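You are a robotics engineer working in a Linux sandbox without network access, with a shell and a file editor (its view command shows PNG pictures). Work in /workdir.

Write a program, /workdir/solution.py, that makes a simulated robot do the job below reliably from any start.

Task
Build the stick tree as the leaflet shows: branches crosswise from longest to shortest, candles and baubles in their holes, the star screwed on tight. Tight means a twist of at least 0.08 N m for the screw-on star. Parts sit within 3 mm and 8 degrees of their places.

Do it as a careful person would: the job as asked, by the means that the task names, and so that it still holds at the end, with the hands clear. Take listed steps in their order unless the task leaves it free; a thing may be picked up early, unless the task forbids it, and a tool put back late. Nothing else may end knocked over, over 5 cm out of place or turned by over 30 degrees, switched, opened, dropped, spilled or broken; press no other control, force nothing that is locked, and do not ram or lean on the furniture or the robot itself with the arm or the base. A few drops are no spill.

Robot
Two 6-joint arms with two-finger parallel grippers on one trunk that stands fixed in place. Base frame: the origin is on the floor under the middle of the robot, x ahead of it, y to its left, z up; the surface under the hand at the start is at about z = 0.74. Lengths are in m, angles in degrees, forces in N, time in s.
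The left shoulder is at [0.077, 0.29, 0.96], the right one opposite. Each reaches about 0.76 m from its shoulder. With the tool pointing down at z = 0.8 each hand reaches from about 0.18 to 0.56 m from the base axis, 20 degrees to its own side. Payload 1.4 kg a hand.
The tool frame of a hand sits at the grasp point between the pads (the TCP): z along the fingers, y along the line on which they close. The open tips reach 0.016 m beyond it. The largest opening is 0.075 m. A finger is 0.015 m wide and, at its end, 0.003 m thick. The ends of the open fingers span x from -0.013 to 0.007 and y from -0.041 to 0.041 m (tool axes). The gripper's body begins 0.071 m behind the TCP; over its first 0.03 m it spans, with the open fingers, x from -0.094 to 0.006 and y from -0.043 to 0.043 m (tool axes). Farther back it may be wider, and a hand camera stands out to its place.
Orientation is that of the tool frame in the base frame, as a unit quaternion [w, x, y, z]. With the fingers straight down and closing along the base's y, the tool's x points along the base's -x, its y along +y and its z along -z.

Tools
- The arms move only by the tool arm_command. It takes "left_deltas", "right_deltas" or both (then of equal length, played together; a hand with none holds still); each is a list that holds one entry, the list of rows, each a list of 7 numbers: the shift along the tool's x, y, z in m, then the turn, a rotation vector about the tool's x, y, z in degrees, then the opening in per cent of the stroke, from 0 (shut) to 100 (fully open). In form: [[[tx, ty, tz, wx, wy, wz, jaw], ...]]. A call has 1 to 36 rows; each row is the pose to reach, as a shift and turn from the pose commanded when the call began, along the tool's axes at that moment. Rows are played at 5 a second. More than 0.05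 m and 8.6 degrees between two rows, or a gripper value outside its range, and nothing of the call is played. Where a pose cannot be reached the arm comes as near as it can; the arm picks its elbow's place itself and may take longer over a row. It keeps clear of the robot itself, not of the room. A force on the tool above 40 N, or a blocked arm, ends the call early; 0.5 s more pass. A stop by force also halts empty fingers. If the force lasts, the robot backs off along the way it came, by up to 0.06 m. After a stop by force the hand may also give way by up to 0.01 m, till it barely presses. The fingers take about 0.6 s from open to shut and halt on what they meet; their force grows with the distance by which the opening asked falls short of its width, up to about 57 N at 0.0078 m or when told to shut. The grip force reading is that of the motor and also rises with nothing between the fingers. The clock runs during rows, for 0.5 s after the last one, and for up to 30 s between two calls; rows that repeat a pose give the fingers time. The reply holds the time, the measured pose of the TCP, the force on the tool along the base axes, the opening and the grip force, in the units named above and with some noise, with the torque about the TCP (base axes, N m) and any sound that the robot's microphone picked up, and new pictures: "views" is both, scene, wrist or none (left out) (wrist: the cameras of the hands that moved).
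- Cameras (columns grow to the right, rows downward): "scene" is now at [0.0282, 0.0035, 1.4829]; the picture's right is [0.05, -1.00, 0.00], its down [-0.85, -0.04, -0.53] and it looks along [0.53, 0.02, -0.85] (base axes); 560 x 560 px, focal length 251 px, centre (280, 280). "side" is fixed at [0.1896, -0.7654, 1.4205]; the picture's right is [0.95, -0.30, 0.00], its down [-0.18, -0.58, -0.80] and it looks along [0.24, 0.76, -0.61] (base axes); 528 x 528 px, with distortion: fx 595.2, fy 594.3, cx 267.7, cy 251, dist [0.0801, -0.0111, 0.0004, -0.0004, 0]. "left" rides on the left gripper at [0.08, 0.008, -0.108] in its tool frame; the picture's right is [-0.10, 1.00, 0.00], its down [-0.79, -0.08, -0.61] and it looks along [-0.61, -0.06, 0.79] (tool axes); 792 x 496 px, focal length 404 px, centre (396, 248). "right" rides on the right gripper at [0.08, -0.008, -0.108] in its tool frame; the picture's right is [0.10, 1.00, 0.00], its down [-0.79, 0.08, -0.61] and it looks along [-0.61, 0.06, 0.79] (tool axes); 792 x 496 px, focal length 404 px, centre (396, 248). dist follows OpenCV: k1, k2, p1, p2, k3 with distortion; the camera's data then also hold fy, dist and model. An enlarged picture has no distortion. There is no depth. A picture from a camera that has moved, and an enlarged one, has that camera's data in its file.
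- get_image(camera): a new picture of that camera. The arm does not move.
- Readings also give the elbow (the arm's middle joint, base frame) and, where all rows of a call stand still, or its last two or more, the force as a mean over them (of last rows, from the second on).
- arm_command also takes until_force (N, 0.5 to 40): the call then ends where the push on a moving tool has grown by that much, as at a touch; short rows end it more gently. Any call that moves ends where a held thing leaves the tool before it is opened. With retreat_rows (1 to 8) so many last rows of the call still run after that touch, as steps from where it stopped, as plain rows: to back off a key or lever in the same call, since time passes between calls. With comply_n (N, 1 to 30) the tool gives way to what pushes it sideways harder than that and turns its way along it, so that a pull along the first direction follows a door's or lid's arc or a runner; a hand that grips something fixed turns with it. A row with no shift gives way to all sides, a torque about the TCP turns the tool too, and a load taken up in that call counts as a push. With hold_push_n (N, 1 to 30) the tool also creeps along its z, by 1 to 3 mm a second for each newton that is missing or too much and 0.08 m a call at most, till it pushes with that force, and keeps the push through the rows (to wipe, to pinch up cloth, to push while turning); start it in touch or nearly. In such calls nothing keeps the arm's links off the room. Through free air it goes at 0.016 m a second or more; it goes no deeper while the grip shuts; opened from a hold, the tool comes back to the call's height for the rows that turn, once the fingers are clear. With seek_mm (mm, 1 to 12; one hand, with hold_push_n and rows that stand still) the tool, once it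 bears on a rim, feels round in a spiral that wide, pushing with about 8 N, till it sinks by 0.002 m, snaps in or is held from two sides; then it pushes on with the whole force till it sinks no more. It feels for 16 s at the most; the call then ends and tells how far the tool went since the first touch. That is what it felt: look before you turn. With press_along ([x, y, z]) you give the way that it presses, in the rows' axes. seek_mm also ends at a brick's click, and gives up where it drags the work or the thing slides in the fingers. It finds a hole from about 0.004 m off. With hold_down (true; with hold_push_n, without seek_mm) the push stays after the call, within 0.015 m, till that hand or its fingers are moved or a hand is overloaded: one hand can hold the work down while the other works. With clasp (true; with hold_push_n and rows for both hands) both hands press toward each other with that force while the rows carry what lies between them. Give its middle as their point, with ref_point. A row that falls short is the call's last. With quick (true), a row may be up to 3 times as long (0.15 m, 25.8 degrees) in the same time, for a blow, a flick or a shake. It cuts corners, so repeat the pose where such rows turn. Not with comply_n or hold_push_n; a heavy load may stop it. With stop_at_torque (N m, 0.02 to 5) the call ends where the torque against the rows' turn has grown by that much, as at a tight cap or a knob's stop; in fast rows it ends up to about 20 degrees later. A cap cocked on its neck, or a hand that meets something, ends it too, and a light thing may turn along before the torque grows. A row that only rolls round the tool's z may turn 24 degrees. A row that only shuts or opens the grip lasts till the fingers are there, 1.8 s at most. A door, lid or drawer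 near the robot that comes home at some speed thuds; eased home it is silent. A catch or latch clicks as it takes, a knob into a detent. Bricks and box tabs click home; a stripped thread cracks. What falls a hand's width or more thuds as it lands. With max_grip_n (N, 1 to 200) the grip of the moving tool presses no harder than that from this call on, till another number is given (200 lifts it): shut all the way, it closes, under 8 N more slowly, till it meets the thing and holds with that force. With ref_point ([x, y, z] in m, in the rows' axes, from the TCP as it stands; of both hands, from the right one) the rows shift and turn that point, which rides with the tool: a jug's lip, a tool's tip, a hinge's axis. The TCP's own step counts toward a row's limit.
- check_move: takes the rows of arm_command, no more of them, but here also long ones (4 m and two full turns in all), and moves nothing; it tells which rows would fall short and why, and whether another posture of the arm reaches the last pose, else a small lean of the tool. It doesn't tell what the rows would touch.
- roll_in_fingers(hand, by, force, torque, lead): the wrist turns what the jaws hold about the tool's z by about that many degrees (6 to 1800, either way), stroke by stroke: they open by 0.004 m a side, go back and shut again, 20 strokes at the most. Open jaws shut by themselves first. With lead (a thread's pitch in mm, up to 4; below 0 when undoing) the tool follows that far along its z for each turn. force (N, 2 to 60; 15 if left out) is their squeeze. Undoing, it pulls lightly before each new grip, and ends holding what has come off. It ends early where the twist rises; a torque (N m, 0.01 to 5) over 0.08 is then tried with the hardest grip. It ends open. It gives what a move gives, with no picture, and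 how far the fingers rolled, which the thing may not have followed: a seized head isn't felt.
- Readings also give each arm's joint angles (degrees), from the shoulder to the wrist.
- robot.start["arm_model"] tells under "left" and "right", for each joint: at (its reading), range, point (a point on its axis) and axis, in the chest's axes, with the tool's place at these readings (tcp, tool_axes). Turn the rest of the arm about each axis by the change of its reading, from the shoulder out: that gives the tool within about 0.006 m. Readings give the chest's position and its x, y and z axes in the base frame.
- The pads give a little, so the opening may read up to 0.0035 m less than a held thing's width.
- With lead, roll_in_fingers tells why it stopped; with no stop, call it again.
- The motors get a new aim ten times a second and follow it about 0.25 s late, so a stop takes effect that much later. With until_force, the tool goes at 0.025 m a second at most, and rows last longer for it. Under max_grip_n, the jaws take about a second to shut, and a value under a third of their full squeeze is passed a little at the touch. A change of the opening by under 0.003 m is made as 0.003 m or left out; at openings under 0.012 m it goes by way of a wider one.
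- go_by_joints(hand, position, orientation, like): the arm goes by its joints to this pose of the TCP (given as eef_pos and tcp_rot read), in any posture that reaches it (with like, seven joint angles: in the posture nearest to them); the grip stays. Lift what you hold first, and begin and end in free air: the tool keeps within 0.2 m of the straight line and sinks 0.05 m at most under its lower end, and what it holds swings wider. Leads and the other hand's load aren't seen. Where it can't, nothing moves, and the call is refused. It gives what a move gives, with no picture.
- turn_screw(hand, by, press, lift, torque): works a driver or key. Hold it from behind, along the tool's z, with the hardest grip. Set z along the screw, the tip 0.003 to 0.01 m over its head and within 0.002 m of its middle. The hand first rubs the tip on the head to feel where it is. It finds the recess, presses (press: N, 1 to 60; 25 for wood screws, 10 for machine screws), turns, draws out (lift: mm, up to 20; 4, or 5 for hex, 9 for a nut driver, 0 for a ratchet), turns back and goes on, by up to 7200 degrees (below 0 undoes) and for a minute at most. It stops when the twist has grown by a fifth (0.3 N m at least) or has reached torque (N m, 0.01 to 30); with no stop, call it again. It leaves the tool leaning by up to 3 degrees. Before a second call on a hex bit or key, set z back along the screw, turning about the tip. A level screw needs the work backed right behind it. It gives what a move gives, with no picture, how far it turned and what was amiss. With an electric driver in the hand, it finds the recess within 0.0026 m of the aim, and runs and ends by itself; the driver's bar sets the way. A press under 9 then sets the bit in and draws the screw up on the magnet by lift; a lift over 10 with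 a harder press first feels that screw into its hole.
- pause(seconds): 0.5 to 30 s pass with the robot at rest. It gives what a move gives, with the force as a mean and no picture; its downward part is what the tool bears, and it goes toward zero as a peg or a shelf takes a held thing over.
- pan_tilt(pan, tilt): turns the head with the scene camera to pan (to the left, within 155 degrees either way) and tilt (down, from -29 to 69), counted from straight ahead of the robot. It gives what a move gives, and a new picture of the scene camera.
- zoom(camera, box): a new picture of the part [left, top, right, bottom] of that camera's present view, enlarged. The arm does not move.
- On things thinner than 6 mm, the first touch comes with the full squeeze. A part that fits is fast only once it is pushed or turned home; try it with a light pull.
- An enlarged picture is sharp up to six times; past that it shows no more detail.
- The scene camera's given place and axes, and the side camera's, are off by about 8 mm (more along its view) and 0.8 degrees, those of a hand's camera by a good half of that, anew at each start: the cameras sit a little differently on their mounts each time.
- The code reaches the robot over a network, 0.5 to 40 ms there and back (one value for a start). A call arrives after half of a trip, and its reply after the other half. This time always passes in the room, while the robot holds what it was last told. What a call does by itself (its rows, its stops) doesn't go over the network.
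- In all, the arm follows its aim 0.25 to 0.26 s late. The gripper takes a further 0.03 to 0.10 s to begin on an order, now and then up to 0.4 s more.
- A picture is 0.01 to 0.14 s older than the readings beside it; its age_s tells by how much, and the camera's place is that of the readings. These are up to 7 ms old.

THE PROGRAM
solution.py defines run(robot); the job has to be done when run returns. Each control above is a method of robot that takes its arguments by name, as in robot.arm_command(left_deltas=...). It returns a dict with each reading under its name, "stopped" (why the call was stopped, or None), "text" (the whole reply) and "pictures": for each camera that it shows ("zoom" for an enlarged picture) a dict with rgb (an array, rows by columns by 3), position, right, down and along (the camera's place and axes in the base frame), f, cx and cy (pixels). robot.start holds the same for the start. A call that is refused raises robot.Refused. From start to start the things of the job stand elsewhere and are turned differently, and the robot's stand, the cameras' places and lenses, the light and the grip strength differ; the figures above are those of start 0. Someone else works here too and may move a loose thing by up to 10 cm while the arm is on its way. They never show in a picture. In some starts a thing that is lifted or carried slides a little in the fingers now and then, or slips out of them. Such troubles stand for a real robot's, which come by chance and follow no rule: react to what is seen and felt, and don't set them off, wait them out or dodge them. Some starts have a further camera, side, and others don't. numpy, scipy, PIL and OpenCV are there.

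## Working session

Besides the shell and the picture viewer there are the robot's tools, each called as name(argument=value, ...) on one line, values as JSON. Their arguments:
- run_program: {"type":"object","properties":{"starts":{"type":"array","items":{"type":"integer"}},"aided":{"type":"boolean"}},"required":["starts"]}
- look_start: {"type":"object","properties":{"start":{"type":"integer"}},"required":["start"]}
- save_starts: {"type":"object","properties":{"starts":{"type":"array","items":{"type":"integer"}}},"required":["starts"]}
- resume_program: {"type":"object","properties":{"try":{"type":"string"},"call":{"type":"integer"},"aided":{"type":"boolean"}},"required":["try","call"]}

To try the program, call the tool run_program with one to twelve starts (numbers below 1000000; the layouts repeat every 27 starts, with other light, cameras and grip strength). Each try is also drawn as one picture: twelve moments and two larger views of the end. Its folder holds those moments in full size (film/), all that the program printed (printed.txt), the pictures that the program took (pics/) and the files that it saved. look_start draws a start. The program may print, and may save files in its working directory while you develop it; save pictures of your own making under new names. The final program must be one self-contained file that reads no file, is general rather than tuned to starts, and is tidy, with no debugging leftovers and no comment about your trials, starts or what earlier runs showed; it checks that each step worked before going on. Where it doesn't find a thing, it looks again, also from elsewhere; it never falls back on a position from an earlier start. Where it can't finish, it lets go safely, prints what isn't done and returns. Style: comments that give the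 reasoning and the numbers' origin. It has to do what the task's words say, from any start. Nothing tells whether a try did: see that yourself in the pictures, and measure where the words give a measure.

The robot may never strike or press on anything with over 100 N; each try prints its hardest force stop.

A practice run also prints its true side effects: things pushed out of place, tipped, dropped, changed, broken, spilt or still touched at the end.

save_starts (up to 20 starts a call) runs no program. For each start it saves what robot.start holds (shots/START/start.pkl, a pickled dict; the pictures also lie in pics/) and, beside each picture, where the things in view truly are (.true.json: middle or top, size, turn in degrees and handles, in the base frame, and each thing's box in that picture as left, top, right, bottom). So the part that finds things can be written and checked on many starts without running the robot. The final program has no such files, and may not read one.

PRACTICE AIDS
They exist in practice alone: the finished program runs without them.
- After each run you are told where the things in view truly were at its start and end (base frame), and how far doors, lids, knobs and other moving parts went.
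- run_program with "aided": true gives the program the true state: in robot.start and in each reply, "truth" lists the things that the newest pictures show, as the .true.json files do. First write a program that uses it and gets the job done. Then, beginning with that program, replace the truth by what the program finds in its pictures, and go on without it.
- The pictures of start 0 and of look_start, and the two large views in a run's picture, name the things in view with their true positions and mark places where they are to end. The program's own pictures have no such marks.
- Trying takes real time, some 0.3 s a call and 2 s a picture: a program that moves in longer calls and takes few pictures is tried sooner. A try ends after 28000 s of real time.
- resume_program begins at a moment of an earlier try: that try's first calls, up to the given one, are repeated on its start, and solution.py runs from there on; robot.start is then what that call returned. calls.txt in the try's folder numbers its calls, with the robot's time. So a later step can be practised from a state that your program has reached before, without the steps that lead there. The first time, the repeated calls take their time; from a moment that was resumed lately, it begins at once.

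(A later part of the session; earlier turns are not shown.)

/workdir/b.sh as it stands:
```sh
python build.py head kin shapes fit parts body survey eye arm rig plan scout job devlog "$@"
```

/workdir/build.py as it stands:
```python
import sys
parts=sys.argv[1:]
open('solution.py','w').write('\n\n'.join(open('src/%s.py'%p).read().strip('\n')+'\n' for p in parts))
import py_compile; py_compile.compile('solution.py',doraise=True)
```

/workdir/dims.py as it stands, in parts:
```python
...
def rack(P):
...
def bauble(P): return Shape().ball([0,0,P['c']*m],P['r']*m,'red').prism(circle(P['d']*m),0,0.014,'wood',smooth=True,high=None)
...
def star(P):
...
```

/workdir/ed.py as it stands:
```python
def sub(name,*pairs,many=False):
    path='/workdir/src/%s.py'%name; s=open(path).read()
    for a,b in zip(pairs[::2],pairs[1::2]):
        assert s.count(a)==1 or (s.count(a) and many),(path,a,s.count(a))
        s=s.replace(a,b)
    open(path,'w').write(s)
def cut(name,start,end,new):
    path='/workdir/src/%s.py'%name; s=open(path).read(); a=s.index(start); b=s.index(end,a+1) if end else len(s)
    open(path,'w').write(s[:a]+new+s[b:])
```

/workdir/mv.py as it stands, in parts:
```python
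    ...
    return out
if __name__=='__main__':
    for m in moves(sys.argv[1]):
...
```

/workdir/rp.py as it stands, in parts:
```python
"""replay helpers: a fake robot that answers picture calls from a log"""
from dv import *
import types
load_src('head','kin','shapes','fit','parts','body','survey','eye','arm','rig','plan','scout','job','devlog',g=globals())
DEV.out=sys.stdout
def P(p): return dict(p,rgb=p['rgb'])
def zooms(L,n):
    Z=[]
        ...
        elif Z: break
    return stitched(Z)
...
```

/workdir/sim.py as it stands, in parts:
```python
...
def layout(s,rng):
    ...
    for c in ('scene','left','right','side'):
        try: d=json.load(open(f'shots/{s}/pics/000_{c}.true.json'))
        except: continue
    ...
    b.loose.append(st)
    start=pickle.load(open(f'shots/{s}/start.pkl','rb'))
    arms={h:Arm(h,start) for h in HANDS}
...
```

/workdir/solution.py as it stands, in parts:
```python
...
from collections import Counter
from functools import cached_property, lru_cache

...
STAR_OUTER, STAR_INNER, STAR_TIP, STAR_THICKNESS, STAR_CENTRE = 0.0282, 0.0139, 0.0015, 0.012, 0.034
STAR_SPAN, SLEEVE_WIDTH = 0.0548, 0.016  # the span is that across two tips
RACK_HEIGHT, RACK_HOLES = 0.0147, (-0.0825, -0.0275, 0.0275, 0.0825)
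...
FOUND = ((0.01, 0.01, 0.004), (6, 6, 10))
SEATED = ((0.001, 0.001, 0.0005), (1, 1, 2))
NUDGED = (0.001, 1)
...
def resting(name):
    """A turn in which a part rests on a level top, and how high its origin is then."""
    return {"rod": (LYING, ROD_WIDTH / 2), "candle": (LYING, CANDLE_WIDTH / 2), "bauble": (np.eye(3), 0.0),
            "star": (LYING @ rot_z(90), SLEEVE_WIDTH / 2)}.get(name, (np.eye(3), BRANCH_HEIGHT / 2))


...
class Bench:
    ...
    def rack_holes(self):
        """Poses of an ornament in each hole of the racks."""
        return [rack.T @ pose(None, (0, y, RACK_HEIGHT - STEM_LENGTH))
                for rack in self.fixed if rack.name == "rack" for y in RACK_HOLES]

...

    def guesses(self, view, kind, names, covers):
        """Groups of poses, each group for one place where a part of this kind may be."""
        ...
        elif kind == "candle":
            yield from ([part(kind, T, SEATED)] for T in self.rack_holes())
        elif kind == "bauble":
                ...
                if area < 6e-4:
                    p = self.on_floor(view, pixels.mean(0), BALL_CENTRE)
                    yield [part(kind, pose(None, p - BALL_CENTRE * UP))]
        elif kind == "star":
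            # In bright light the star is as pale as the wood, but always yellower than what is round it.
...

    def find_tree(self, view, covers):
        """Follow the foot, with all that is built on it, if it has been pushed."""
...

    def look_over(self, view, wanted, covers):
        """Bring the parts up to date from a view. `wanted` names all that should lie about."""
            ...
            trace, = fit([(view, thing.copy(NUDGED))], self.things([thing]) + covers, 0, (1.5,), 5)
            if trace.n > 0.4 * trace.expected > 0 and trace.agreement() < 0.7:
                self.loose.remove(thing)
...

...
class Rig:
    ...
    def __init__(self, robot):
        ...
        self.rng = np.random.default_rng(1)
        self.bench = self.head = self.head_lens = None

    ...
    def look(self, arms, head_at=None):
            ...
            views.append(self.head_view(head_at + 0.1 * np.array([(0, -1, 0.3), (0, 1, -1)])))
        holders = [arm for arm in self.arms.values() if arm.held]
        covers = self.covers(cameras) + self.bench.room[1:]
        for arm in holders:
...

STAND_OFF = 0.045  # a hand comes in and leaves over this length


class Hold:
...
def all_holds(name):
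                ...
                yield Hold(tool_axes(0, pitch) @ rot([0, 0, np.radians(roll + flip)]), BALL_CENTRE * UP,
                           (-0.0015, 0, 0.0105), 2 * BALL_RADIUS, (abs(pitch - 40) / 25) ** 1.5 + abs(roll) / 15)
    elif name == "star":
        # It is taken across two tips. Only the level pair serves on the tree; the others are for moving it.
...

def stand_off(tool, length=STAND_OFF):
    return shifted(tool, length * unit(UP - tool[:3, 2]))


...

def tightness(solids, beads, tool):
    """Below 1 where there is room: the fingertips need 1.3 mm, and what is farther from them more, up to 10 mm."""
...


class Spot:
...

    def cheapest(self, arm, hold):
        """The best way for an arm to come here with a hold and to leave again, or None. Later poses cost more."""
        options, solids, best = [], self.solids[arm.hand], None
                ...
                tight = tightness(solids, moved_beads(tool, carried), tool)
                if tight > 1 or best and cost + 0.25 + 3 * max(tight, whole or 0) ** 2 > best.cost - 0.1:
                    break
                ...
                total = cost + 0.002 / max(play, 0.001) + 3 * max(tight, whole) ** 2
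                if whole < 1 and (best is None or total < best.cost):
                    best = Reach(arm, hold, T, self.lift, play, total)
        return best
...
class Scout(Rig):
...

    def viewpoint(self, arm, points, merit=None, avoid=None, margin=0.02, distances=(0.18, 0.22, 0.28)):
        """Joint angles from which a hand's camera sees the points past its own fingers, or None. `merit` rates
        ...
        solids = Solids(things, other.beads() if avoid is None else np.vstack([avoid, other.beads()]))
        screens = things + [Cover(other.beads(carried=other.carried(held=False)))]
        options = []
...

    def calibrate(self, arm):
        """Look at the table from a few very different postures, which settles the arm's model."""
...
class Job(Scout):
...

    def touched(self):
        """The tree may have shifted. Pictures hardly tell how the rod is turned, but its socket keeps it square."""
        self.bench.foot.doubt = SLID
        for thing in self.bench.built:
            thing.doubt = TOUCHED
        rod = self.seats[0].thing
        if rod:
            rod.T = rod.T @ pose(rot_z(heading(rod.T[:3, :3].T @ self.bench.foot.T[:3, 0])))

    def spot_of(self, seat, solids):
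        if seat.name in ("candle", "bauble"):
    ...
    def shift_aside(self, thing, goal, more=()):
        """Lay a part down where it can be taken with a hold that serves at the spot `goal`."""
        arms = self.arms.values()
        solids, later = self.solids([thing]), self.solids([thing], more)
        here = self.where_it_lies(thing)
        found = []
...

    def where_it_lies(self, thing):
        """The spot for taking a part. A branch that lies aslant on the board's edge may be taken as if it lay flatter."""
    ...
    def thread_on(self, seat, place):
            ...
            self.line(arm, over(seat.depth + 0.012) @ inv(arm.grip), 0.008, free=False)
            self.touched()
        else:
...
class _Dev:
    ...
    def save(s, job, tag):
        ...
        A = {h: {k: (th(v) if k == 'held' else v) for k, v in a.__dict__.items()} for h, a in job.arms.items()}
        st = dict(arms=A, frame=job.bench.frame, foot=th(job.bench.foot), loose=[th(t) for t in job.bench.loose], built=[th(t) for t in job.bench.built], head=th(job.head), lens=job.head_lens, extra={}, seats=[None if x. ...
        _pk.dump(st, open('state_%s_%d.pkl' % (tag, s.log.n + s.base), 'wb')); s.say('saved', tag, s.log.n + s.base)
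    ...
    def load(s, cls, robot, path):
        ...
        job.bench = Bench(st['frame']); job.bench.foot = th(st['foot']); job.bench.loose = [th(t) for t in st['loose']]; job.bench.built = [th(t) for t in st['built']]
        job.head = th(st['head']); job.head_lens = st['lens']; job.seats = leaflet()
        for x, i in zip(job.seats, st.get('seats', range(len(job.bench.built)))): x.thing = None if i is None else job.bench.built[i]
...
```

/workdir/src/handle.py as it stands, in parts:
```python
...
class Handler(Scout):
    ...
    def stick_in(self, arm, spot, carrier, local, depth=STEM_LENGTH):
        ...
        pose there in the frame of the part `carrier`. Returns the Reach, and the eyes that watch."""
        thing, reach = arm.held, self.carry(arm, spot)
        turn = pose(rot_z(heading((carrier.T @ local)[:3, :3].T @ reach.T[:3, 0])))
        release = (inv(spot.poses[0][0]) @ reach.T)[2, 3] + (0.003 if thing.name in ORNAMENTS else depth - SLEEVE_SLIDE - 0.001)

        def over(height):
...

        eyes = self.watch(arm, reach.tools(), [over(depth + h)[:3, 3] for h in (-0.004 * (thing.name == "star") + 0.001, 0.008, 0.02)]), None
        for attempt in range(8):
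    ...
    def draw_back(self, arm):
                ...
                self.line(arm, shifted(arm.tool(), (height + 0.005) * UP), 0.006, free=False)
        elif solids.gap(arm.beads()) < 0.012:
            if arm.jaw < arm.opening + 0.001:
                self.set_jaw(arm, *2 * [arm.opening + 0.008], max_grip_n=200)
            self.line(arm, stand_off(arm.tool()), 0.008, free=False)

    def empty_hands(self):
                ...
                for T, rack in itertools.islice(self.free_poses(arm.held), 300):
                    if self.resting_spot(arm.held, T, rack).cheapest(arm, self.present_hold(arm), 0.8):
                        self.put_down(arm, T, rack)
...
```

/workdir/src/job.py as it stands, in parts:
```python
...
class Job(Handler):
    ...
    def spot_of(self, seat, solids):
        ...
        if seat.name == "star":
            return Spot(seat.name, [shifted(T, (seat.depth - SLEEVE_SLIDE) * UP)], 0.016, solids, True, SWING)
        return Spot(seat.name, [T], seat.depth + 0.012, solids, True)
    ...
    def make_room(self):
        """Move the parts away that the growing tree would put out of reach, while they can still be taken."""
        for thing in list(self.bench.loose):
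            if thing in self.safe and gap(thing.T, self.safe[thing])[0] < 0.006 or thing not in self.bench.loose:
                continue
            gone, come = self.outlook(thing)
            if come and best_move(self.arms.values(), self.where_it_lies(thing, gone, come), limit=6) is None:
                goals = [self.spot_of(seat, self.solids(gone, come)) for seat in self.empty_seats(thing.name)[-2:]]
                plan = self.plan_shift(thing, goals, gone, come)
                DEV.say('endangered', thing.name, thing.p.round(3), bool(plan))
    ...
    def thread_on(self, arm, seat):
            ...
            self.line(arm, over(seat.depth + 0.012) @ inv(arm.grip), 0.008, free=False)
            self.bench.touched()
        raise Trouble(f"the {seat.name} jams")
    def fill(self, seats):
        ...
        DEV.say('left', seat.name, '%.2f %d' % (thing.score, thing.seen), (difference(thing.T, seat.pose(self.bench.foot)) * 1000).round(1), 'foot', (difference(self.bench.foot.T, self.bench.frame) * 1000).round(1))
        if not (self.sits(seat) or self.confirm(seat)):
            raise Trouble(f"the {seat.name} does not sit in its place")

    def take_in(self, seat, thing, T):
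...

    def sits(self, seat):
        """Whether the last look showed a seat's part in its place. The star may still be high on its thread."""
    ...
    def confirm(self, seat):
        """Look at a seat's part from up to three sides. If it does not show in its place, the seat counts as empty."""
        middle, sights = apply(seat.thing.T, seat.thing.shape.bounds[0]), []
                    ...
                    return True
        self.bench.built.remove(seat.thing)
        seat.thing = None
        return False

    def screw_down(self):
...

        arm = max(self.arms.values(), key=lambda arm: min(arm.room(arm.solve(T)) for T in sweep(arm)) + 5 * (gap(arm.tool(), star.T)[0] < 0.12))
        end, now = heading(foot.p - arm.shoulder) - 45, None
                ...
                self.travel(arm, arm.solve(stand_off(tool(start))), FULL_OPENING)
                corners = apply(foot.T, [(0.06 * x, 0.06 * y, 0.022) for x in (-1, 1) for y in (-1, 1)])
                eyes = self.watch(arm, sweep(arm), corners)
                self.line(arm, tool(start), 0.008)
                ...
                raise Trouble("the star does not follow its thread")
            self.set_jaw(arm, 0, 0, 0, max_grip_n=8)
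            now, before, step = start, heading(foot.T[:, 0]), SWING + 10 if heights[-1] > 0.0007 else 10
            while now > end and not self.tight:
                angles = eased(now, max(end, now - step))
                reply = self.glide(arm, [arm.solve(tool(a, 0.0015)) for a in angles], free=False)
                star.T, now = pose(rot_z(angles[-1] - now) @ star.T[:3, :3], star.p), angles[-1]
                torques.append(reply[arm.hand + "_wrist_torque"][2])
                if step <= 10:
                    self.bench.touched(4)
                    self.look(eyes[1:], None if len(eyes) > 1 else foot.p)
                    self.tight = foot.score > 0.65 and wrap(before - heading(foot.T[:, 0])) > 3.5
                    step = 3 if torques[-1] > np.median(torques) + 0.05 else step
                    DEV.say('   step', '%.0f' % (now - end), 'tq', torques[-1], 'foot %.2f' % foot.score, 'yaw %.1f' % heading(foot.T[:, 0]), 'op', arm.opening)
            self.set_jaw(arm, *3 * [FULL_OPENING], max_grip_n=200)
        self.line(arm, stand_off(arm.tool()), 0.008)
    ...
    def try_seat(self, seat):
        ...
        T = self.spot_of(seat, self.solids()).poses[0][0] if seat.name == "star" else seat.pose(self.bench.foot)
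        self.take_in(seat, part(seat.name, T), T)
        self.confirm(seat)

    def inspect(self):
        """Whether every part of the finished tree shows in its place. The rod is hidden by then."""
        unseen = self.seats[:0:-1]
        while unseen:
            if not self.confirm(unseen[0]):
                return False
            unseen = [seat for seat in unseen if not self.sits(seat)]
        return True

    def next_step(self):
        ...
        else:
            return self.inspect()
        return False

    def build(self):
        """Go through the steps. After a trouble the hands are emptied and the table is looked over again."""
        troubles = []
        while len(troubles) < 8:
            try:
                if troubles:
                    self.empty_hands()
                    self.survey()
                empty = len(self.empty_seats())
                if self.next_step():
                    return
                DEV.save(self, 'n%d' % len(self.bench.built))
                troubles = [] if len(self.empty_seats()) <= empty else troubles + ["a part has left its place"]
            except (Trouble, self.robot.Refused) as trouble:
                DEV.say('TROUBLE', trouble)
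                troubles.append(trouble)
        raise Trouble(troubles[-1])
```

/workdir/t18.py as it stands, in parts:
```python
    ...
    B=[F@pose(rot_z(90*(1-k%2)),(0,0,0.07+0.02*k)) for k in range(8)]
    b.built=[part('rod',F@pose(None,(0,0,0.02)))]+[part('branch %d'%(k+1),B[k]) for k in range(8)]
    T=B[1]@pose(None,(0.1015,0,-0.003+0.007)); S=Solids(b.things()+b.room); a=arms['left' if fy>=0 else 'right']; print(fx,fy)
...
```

```bash
cd /workdir; cat > e1.py <<'EOF'
from ed import *
sub('head','from functools import cached_property, lru_cache','from functools import cached_property, lru_cache, partial')
sub('parts','STAR_SPAN, SLEEVE_WIDTH = 0.0548, 0.016  # the span is that across two tips',
'''STAR_SPAN, STAR_TIPS = 0.0548, 0.0427  # across the level pair of tips, and their height over the sleeve's mouth
SLEEVE_WIDTH, SLEEVE_SLIDE, STAR_SEAT = 0.016, 0.0042, 0.0014  # its way over the stud to the thread; its last height over the top branch''',
'''    return {"rod": (LYING, ROD_WIDTH / 2), "candle": (LYING, CANDLE_WIDTH / 2), "bauble": (np.eye(3), 0.0),
''','''    tilt = np.radians(72)  # a bauble lies on its ball and the end of its stem
    return {"rod": (LYING, ROD_WIDTH / 2), "candle": (LYING, CANDLE_WIDTH / 2),
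            "bauble": (rot([0, tilt, 0]), BALL_RADIUS - BALL_CENTRE * math.cos(tilt)),
''')
sub('rig','''        holders = [arm for arm in self.arms.values() if arm.held]
''','''        self.views, holders = views, [arm for arm in self.arms.values() if arm.held]
''','self.bench = self.head = self.head_lens = None','self.bench = self.head = self.head_lens = self.views = None')
# ---- plan
sub('plan','''STAND_OFF = 0.045  # a hand comes in and leaves over this length
''','''STAND_OFF = 0.045  # a hand comes in and leaves over this length
MEASURED = 2.0  # a hold that has been measured may be this much tighter than one that is only planned
''','''                           (-0.0015, 0, 0.0105), 2 * BALL_RADIUS, (abs(pitch - 40) / 25) ** 1.5 + abs(roll) / 15)
''','''                           (-0.0015, 0, 0.0105 if pitch < 55 else 0.0115), 2 * BALL_RADIUS, (abs(pitch - 40) / 25) ** 1.5 + abs(roll) / 15)
        # Behind the tree the hand has to lean out sideways. Up to 42 degrees the stem passes the lower fingertip.
        for pitch, roll in itertools.product((25, 33, 40), (60, -60, 75, -75, 90, -90)):
            yield Hold(tool_axes(0, pitch) @ rot_z(roll), BALL_CENTRE * UP, (0, 0, 0.0115), 2 * BALL_RADIUS, 2.5)
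''')
cut('plan','def stand_off(','def tightness(','''def way_out(tool):
    """Halfway between up and back along the fingers, and parallel to the pads."""
    way = UP - tool[:3, 2]
    return unit(way - tool[:3, 1] * (way @ tool[:3, 1]))


def stand_off(tool, length=STAND_OFF):
    return shifted(tool, length * way_out(tool))


class Reach:
    """An arm at a spot: the part's pose T, how far each finger stands off it when open, and what that costs."""

    def __init__(self, arm, hold, spot, T, play, cost):
        self.arm, self.hold, self.T, self.play, self.cost = arm, hold, T, play, cost
        self.lift, self.swing = spot.lift, spot.swing
        self.opening = min(FULL_OPENING, hold.width + 2 * max(play, 0.0018))  # the least step of the jaws is 3 mm

    def tools(self):
        """Poses that the tool passes through there."""
        tool = self.T @ self.hold.T
        return ([stand_off(tool)] + [shifted(tool, h * UP) for h in np.arange(0, self.lift + 0.03, 0.02)] +
                [self.T @ pose(rot_z(-a)) @ self.hold.T for a in range(15, self.swing + 1, 15)])


''')
sub('plan','''    def cheapest(self, arm, hold):
''','''    def cheapest(self, arm, hold, tightest=1.0):
''','if tight > 1 or best','if tight > tightest or best','if whole < 1 and','if whole < tightest and','Reach(arm, hold, T, self.lift, play, total)','Reach(arm, hold, self, T, play, total)')
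# ---- survey
sub('survey','''        """Poses of an ornament in each hole of the racks."""
        return [rack.T @ pose(None, (0, y, RACK_HEIGHT - STEM_LENGTH))
''','''        """Each hole's rack, and the pose of an ornament in it."""
        return [(rack, rack.T @ pose(None, (0, y, RACK_HEIGHT - STEM_LENGTH)))
''','for T in self.rack_holes())','for _, T in self.rack_holes())',
'''                    p = self.on_floor(view, pixels.mean(0), BALL_CENTRE)
                    yield [part(kind, pose(None, p - BALL_CENTRE * UP))]
''','''                    yield self.bauble_guesses(view, pixels.mean(0))
''','''    def guesses(self, view, kind''','''    def bauble_guesses(self, view, uv):
        """A bauble whose ball shows at a pixel stands on its stem, or lies with the stem any way round."""
        lying, middle = resting("bauble")[0], BALL_CENTRE * UP
        turns = [(np.eye(3), BALL_CENTRE)] + [(rot_z(yaw) @ lying, BALL_RADIUS) for yaw in range(0, 360, 15)]
        return [part("bauble", pose(R, self.on_floor(view, uv, height) - R @ middle), FOUND_LYING if i else FOUND)
                for i, (R, height) in enumerate(turns)]

    def find_stem(self, view, bauble, covers):
        """From afar a bauble's thin stem hardly shows. Settle from a close view which way it points."""
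        guesses = self.bauble_guesses(view, view.project(apply(bauble.T, BALL_CENTRE * UP))[0])
        best, score = best_fit([view], guesses, self.things([bauble]) + covers, 0.004, 6)
        if score > bauble.score + 0.03 and best.T[:3, 2] @ bauble.T[:3, 2] < 0.98:
            bauble.T, bauble.score, bauble.doubt = best.T, score, FOUND

    def guesses(self, view, kind''',
'''trace.agreement() < 0.7:''','''trace.agreement() < (0.45 if thing.name == "bauble" else 0.7):''')
cut('survey','    def find_tree(','    def look_over(','''    def find_tree(self, view, covers, least=0.002):
        """Follow the foot, with all that is built on it, if it has gone farther than `least`. Returns the fit's score."""
        tries = []
        for search, turn in ((0.004, 0), (0.004, -8), (0.03, 0), (0.03, -25), (0.03, 25), (0.11, 0)):
            move = turned(np.eye(4), np.radians(turn) * UP, self.foot.p)
            foot = part("foot", move @ self.foot.T, ((search, search, 0.0001), (0.02, 0.02, 5)))
            riders = [Thing(t.shape, move @ t.T, carrier=foot) for t in self.built]
            tries.append((agreement(fit([(view, foot)], riders + self.fixed + covers, search, (5, 3, 2, 1.2), 5)), foot.T))
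            if tries[-1][0] > 0.7:
                break
        score, T = max(tries, key=lambda t: t[0])
        far, turn = gap(T, self.foot.T)
        if score > 0.45 and max(far, turn / 1000) > least:  # a degree moves its edges by a millimetre
            for thing in self.built:
                thing.T, thing.doubt = T @ inv(self.foot.T) @ thing.T, TOUCHED
            self.foot.T, self.foot.doubt = T, SLID
        return score

''')
sub('parts','SEATED = (','FOUND_LYING = ((0.01, 0.01, 0.001), (2, 2, 10))\nSEATED = (')
# ---- scout
sub('scout','margin=0.02, distances=(0.18, 0.22, 0.28)):','margin=0.02, distances=(0.18, 0.22, 0.28), but=()):',
'''screens = things + [Cover(''','''screens = self.bench.things(but) + self.bench.room + [Cover(''',
'''    def calibrate(self, arm):''','''    def search(self, name):
        """Look for a part with the hands' cameras, first where the head does not see: under and behind the tree."""
        grid = [(x, y, BOARD_TOP + 0.01) for x in np.arange(0.12, 0.7, 0.04) for y in np.arange(-0.52, 0.53, 0.04)]
        bench = self.bench
        left = np.array([p for p in grid if bench.on_table(p)])
        left = left[Solids(bench.fixed[:3] + [bench.foot] + bench.room).gaps(np.pad(left, ((0, 0), (0, 1)))) > 0.005]
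        in_sight = ~hidden(self.head.p, left, bench.things() + bench.room[1:] + self.covers(), 0.015)
        left = left[np.argsort(np.linalg.norm(left - bench.foot.p, axis=1) + in_sight)]
        for _ in range(16):
            if not len(left) or name not in bench.missing(self.wanted()):
                break
            apart = np.linalg.norm(left - left[0], axis=1)
            done = apart < 0.03
            for arm in sorted(self.arms.values(), key=lambda arm: np.linalg.norm(arm.shoulder - left[0])):
                self.park(self.other(arm))
                q = self.viewpoint(arm, left[apart < 0.1], lambda sight: -0.3 * unit(sight)[2], None, 0.03, (0.25, 0.32))
                if q is not None:
                    self.travel(arm, q, FULL_OPENING)
                    self.look([arm])
                    view = self.views[0].fixed()
                    bench.look_over(view, self.wanted(), self.covers())
                    near = view.inside(view.project(left)[0], 50) & (np.linalg.norm(left - view.camera.p, axis=1) < 0.45)
                    done |= near & ~hidden(view.camera.p, left, bench.things() + self.covers(), 0.005)
                    DEV.say('search', arm.hand, left[0], done.sum(), 'of', len(left), bench.missing(self.wanted()))
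                    break
            left = left[~done]

    def calibrate(self, arm):''')
# ---- handle
sub('handle','self.bench.touched()','self.touched()',many=True)
sub('job','self.bench.touched()','self.touched()',many=True)
sub('handle','''    def where_it_lies(''','''    def touched(self):
        """The tree may have shifted."""
        self.bench.foot.doubt = SLID
        for thing in self.bench.built:
            thing.doubt = TOUCHED

    def where_it_lies(''',
'''        thing, reach = arm.held, self.carry(arm, spot)
        turn = pose(rot_z(heading((carrier.T @ local)[:3, :3].T @ reach.T[:3, 0])))
        release = (inv(spot.poses[0][0]) @ reach.T)[2, 3] + (0.003 if thing.name in ORNAMENTS else depth - SLEEVE_SLIDE - 0.001)
''','''        thing, from_seat = arm.held, inv(carrier.T @ local)
        reach = self.carry(arm, spot)
        turn, release = pose(rot_z(heading((from_seat @ reach.T)[:3, 0]))), (from_seat @ reach.T)[2, 3]
''','''[over(depth + h)[:3, 3] for h in (-0.004 * (thing.name == "star") + 0.001, 0.008, 0.02)]''','''[over(h)[:3, 3] for h in (0.014, 0.02, 0.033)]''',
'''        elif solids.gap(arm.beads()) < 0.012:
            if arm.jaw < arm.opening + 0.001:
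                self.set_jaw(arm, *2 * [arm.opening + 0.008], max_grip_n=200)
            self.line(arm, stand_off(arm.tool()), 0.008, free=False)
''','''        elif gap(arm.tool(), PARKED[arm.hand])[0] > 0.04:
            if arm.jaw < arm.opening - 0.002:
                self.set_jaw(arm, *3 * [arm.opening + 0.008], max_grip_n=200)
            q = arm.solve(stand_off(arm.tool()))
            if arm.room(q) > 0 and solids.gap(arm.beads(q)) > min(0.015, solids.gap(arm.beads())):
                self.line(arm, arm.tool(q), 0.008, free=False)
''','self.present_hold(arm), 0.8)','self.present_hold(arm), 0.75 * MEASURED)')
sub('job','(seat.depth - SLEEVE_SLIDE) * UP)], 0.016','(seat.depth - SLEEVE_SLIDE - 0.001) * UP)], 0.016',
'''    def spot_of(self''','''    def touched(self):
        """Pictures hardly tell how the rod is turned, but its socket keeps it square; ornaments go with their branches."""
        super().touched()
        for seat in self.seats:
            if seat.thing and seat.name == "rod":
                seat.thing.T = seat.thing.T @ pose(rot_z(heading(seat.thing.T[:3, :3].T @ self.bench.foot.T[:3, 0])))
            elif seat.thing and seat.name in ORNAMENTS:
                seat.thing.T = seat.pose(self.bench.foot)

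    def spot_of(self''',
'''            gone, come = self.outlook(thing)
            if come and best_move(self.arms.values(), self.where_it_lies(thing, gone, come), limit=6) is None:
''','''            gone, come = self.outlook(thing)
            later = best_move(arms, self.where_it_lies(thing, gone, come))
            if come and (later is None or later[0] > 4.5 and best_move(arms, self.where_it_lies(thing), limit=later[0] - 2)):
''','''        for thing in list(self.bench.loose):
            if thing in self.safe''','''        arms = self.arms.values()
        for thing in list(self.bench.loose):
            if thing in self.safe''',
'''        if not (self.sits(seat) or self.confirm(seat)):
''','''        if not (self.sits(seat) or self.confirm(seat)):
            self.vacate(seat)
''','''    def sits(self''','''    def vacate(self, seat):
        self.bench.built.remove(seat.thing)
        seat.thing = None

    def sits(self''','''        """Look at a seat's part from up to three sides. If it does not show in its place, the seat counts as empty."""''','''        """Whether a seat's part shows in its place from one of three sides."""''',
'''        self.bench.built.remove(seat.thing)
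        seat.thing = None
        return False
''','''        return False
''','''        self.take_in(seat, part(seat.name, T), T)
        self.confirm(seat)
''','''        self.take_in(seat, part(seat.name, T), T)
        if not self.confirm(seat):
            self.vacate(seat)
''','''        """Whether every part of the finished tree shows in its place. The rod is hidden by then."""
        unseen = self.seats[:0:-1]
        while unseen:
            if not self.confirm(unseen[0]):
                return False
            unseen = [seat for seat in unseen if not self.sits(seat)]
        return True
''','''        """See that every part of the finished tree shows in its place. The rod is hidden by then."""
        unseen = self.seats[:0:-1]
        while unseen:
            seat = unseen[0]
            if not self.confirm(seat):
                if seat.name in ORNAMENTS:
                    self.vacate(seat)
                raise Trouble(f"the {seat.name} does not show in its place")
            unseen = [seat for seat in unseen if not self.sits(seat)]
''','''            return self.inspect()
        return False
''','''            self.inspect()
            return True
        return False
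''')
cut('job','''            self.set_jaw(arm, 0, 0, 0, max_grip_n=8)''','''            self.set_jaw(arm, *3 * [FULL''','''            self.set_jaw(arm, 0, 0, 0, max_grip_n=8)
            now, step = start, SWING + 10 if heights[-1] > 0.0007 else 10  # a stroke is 0.25 mm, a height good to 0.15
            before = foot_heading() if step == 10 else None
            while now > end and not self.tight:
                angles = eased(now, max(end, now - step))
                reply = self.glide(arm, [arm.solve(tool(a, 0.0015)) for a in angles], free=False)
                star.T, now = pose(rot_z(angles[-1] - now) @ star.T[:3, :3], star.p), angles[-1]
                torques.append(reply[arm.hand + "_wrist_torque"][2])
                if before is not None:
                    self.tight = wrap(before - foot_heading()) > 3.5
                    step = 3 if torques[-1] > np.median(torques) + 0.05 else step
                    DEV.say('   step', '%.0f' % (now - end), 'tq', torques[-1], 'yaw %.1f' % heading(foot.T[:, 0]), 'op', arm.opening)
''')
sub('job','''        arm = max(self.arms.values(), key=lambda arm: min(arm.room''','''        def foot_heading():
            view = View(self.hand_picture(eyes[1]), eyes[1].camera()) if eyes[1:] else self.head_view(corners)
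            star_pose = star.T
            if self.bench.find_tree(view.fixed(), self.covers(), 0) < 0.5:
                raise Trouble("the foot is not to be seen")
            star.T = star_pose
            return heading(foot.T[:, 0])

        corners = apply(foot.T, [(0.06 * x, 0.06 * y, 0.022) for x in (-1, 1) for y in (-1, 1)])
        arm = max(self.arms.values(), key=lambda arm: min(arm.room''',
'''                corners = apply(foot.T, [(0.06 * x, 0.06 * y, 0.022) for x in (-1, 1) for y in (-1, 1)])
                eyes''','''                eyes''')
cut('job','''        troubles = []
        while len''',None,'''        troubles = []
        for _ in range(3 * len(self.seats)):
            try:
                if troubles:
                    self.empty_hands()
                    self.survey()
                if self.next_step():
                    return
                DEV.save(self, 'n%d' % len(self.bench.built))
                troubles = []
            except (Trouble, self.robot.Refused) as trouble:
                DEV.say('TROUBLE', trouble)
                troubles.append(trouble)
                if len(troubles) == 8:
                    raise
        raise Trouble("too much went wrong")
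''')
sub('devlog','extra={}','extra=dict(tight=job.tight)','job.seats = leaflet()','job.seats = leaflet(); job.safe = {}; job.tight = st["extra"].get("tight", False)')
EOF
python e1.py; echo 'python build.py head kin shapes fit parts body survey eye arm rig plan scout handle job devlog "$@"' > b.sh; sed -i "s/'scout','job'/'scout','handle','job'/" rp.py
cat > src/xa.py <<'EOF'
def run(robot):
    robot = DEV.log = _Log(robot)
    job = Job(robot)
    try:
        job.wake()
        DEV.save(job, 'awake')
        job.build()
        print('DONE')
    except (Trouble, robot.Refused) as trouble:
        print('FAILED', trouble, [s.name for s in job.empty_seats()])
    for arm in job.arms.values():
        try: job.park(arm)
        except Trouble as t: print('park', t)
EOF
sh b.sh xa; python -m pyflakes solution.py 2>&1 | head; ls runs/015_start*/state_awake* runs/015_start0 | head -20
```

```text
python3.13: No module named pyflakes
runs/015_start0/state_awake_44.pkl
runs/015_start12/state_awake_47.pkl
runs/015_start18/state_awake_44.pkl
runs/015_start4/state_awake_44.pkl

runs/015_start0:
calls.txt
dev.txt
film
film.png
log.pkl
pics
printed.txt
solution.py
state_awake_44.pkl
state_branch1_108.pkl
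state_branch2_140.pkl
state_branch3_172.pkl
state_branch4_201.pkl
state_branch5_247.pkl
```

```bash
cd /workdir; cat > sim2.py <<'EOF'
"""offline: the planning logic alone, on the saved layouts"""
from rp import *
import time, io
def layout(s,rng):
    T={}
    for c in ('scene','left','right','side'):
        try: d=json.load(open(f'shots/{s}/pics/000_{c}.true.json'))
        except: continue
        for t in d['things']: T[(t['name'],tuple(t['centre']))]=t
    T=list(T.values()); rod=[t for t in T if 'rod' in t['name']][0]
    F=pose(None,np.array([*rod['centre'][:2],0.749])-[0.125,0.075,0]); b=Bench(F)
    b.loose.append(part('rod',b.fixed[0].T.copy()))
    for i in (0,1,6,7): b.loose.append(part('candle',b.rack_holes()[i][1]))
    for t in T:
        c=np.array(t['centre'])
        if 'branch' in t['name']:
            k=int(np.argmin(abs(np.array(BRANCH_LENGTHS)-t['size'][0]))); b.loose.append(part('branch %d'%(k+1),pose(rot_z(t['yaw']),c)))
        if 'bauble' in t['name']:
            R,h=resting('bauble') if t['tilt']>30 else (np.eye(3),0)
            R=rot_z(rng.uniform(0,360))@R; p=c-R[:,2]*0.0155; p[2]=b.floor(c)+h
            b.loose.append(part('bauble',pose(R,p)))
    for name in b.missing(KIT): b.loose.append(scatter(b,name,rng,name=='bauble'))
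    return b
def scatter(b,name,rng,stand=False,near=None):
    while True:
        R,h=(np.eye(3),0) if stand else resting(name)
        R=rot_z(rng.uniform(0,360))@R
        p=b.frame[:3,3]+(rng.uniform(-.17,.18),rng.uniform(-.4,.4),0) if near is None else near+(*rng.uniform(-.07,.07,2),0)
        p[2]=b.floor(p)+h
        t=part(name,pose(R,p-R@SHAPES[name].bounds[0]*(1,1,0))); B=moved_beads(t.T,t.shape.beads)
        if len({b.floor(x) for x in B[:,:3]})==1 and p[0]>0.2 and Solids([x for x in b.things() if x.name!='board']).gap(B)>0.01: return t
class Dry(Job):
    def __init__(s,start,bench):
        s.robot=types.SimpleNamespace(start=start,Refused=KeyError); Job.__init__(s,s.robot); s.bench=bench; s.notes=[]
    def pick(s,thing,reach):
        s.bench.loose.remove(thing); reach.arm.held=thing; reach.arm.grip=inv(reach.hold.T); reach.arm.opening=reach.hold.width-0.001
    def put_down(s,arm,T,rack):
        t=arm.held; r=s.resting_spot(t,T,rack).cheapest(arm,s.present_hold(arm),MEASURED); assert r
        arm.held=None; t.T=r.T if not rack else pose(r.T[:3,:3],T[:3,3]); t.T=pose(t.T[:3,:3],T[:3,3]); s.bench.loose.append(t); s.notes.append('mv:'+t.name.replace('branch ','b')+('R' if rack else ''))
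    def fill(s,seats):
        arm,seat=s.fetch(seats); r=s.spot_of(seat,s.solids()).cheapest(arm,s.present_hold(arm),MEASURED); assert r
        if r.cost>4: s.notes.append('%d:%.0f'%(s.seats.index(seat),r.cost))
        t,arm.held=arm.held,None; s.take_in(seat,t,seat.pose(s.bench.foot))
def dry(s,seed,mess=0):
    rng=np.random.default_rng(seed); job=Dry(pickle.load(open(f'shots/{s}/start.pkl','rb')),layout(s,rng)); t0=time.time(); worst=0
    try:
        while job.empty_seats():
            t1=time.time(); name=job.empty_seats()[0].name
            if rng.random()<mess and name!='rod':
                t=[t for t in job.bench.loose if t.name==name][0]; job.bench.loose.remove(t)
                job.bench.loose.append(scatter(job.bench,name,rng,near=t.p.copy())); job.notes.append('!'+name.replace('branch ','b'))
            job.make_room(); job.fill(job.empty_seats(name)); worst=max(worst,time.time()-t1)
        res='ok'
    except Trouble as t:
        res='FAIL %s %s'%(t,[(x.p-job.bench.foot.p).round(3).tolist()+[round(heading(x.T[:,2] if x.T[2,2]<.8 else x.T[:,0]))] for x in job.bench.loose if x.name==name]); pickle.dump((s,job.bench.frame,[(x.name,x.T) for x in job.bench.loose],[x.thing is not None for x in job.seats]),open('tmp/fail_%d_%d.pkl'%(s,seed),'wb'))
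    print(s,job.bench.foot.p[:2].round(2),res,' '.join(job.notes),'%.0f s (%.0f)'%(time.time()-t0,worst),flush=True)
if __name__=='__main__':
    DEV.out=io.StringIO()
    for s in eval(sys.argv[1]): dry(s,s+int(sys.argv[2]),float(sys.argv[3]))
EOF
export OMP_NUM_THREADS=1; (timeout 560 python sim2.py "range(0,27,2)" 0 0 > tmp/d0.txt 2>&1 &  timeout 560 python sim2.py "range(1,27,2)" 0 0 > tmp/d1.txt 2>&1; wait); cat tmp/d0.txt tmp/d1.txt
```

```text
0 [0.45 0.  ] ok 9:5 6 s (1)
2 [0.45 0.05] ok 9:4 7 s (1)
4 [0.45 0.05] FAIL there is no way to take the branch 7 [[-0.185, -0.064, 0.006, -85]] mv:b8 mv:star 3 s (2)
6 [ 0.4 -0.1] ok mv:b6 mv:star mv:candleR mv:b2 mv:b2 24 s (17)
8 [ 0.4  -0.05] ok mv:b8 8 s (2)
10 [0.4  0.05] FAIL there is no way to take the branch 6 [[-0.179, -0.253, 0.006, 90]] mv:star 5:4 3 s (1)
12 [0.45 0.  ] ok mv:bauble mv:b7 9:5 mv:bauble 13 s (4)
14 [0.45 0.  ] ok mv:star mv:b7 9:5 6 s (2)
16 [0.45 0.05] FAIL there is no way to take the branch 7 [[-0.189, -0.17, 0.001, -90]]  2 s (1)
18 [ 0.5  -0.05] FAIL the candle stays out of reach [[0.123, 0.275, 0.002, -5], [0.123, -0.275, 0.002, -5], [0.123, -0.22, 0.002, 5], [0.123, 0.22, 0.002, -15]] mv:b2 mv:b3 mv:b7 mv:candleR mv:candleR mv:candleR mv:candleR mv:candleR 46 s (3)
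20 [0.4  0.05] FAIL there is no way to take the branch 1 [[-0.185, 0.237, 0.007, -95]]  1 s (1)
22 [0.45 0.05] FAIL the bauble stays out of reach [[0.123, 0.22, 0.002, 0]] mv:baubleR 9:4 mv:baubleR mv:baubleR mv:baubleR mv:baubleR mv:baubleR 35 s (3)
24 [0.45 0.05] FAIL there is no way to take the bauble [[-0.166, 0.14, -0.006, 119]] 9:4 17 s (3)
26 [ 0.45 -0.05] FAIL there is no way to take the star [[0.204, 0.112, -0.001, -145]] mv:baubleR 9:4 mv:bauble 15 s (5)
1 [0.45 0.  ] FAIL the bauble stays out of reach [[0.123, -0.33, 0.002, 0]] mv:bauble 9:5 mv:baubleR mv:baubleR mv:baubleR mv:baubleR mv:baubleR 37 s (5)
3 [0.45 0.05] ok mv:star 9:4 6 s (1)
5 [0.4  0.05] FAIL there is no way to take the branch 8 [[-0.132, 0.061, 0.01, -177]] mv:baubleR 5 s (4)
7 [ 0.4  -0.05] ok mv:b3 11 s (3)
9 [ 0.45 -0.05] ok mv:b7 9:4 12:4 8 s (1)
11 [ 0.4  -0.05] FAIL the branch 2 stays out of reach [[0.09, -0.097, 0.01, -6]] mv:candleR mv:candleR mv:star mv:candleR mv:star 37 s (1)
13 [0.4 0. ] FAIL the branch 2 stays out of reach [[0.062, -0.144, 0.01, 63]] mv:b8 mv:b1 mv:candleR mv:candleR mv:b3 mv:b6 mv:b2 48 s (5)
15 [0.45 0.05] ok mv:b8 9:4 5 s (1)
17 [ 0.45 -0.05] ok mv:b8 9:4 mv:star 8 s (1)
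19 [0.5 0. ] FAIL there is no way to take the branch 3 [[-0.179, -0.199, 0.007, 93]] mv:bauble mv:bauble 8 s (7)
21 [ 0.4 -0.1] ok mv:baubleR 12 s (4)
23 [0.35 0.05] FAIL the branch 2 stays out of reach [[0.032, -0.418, 0.001, 3]] mv:baubleR mv:star mv:b2 mv:b2 mv:b2 mv:b2 mv:b6 44 s (4)
25 [ 0.5  -0.05] FAIL the candle stays out of reach [[0.123, 0.275, 0.002, -5], [0.123, -0.33, 0.002, -10], [0.123, -0.22, 0.002, 5], [0.123, 0.22, 0.002, -15]] mv:bauble mv:star mv:b2 mv:b3 mv:candleR mv:candleR mv:candleR mv:candleR mv:candleR 57 s (7)
```

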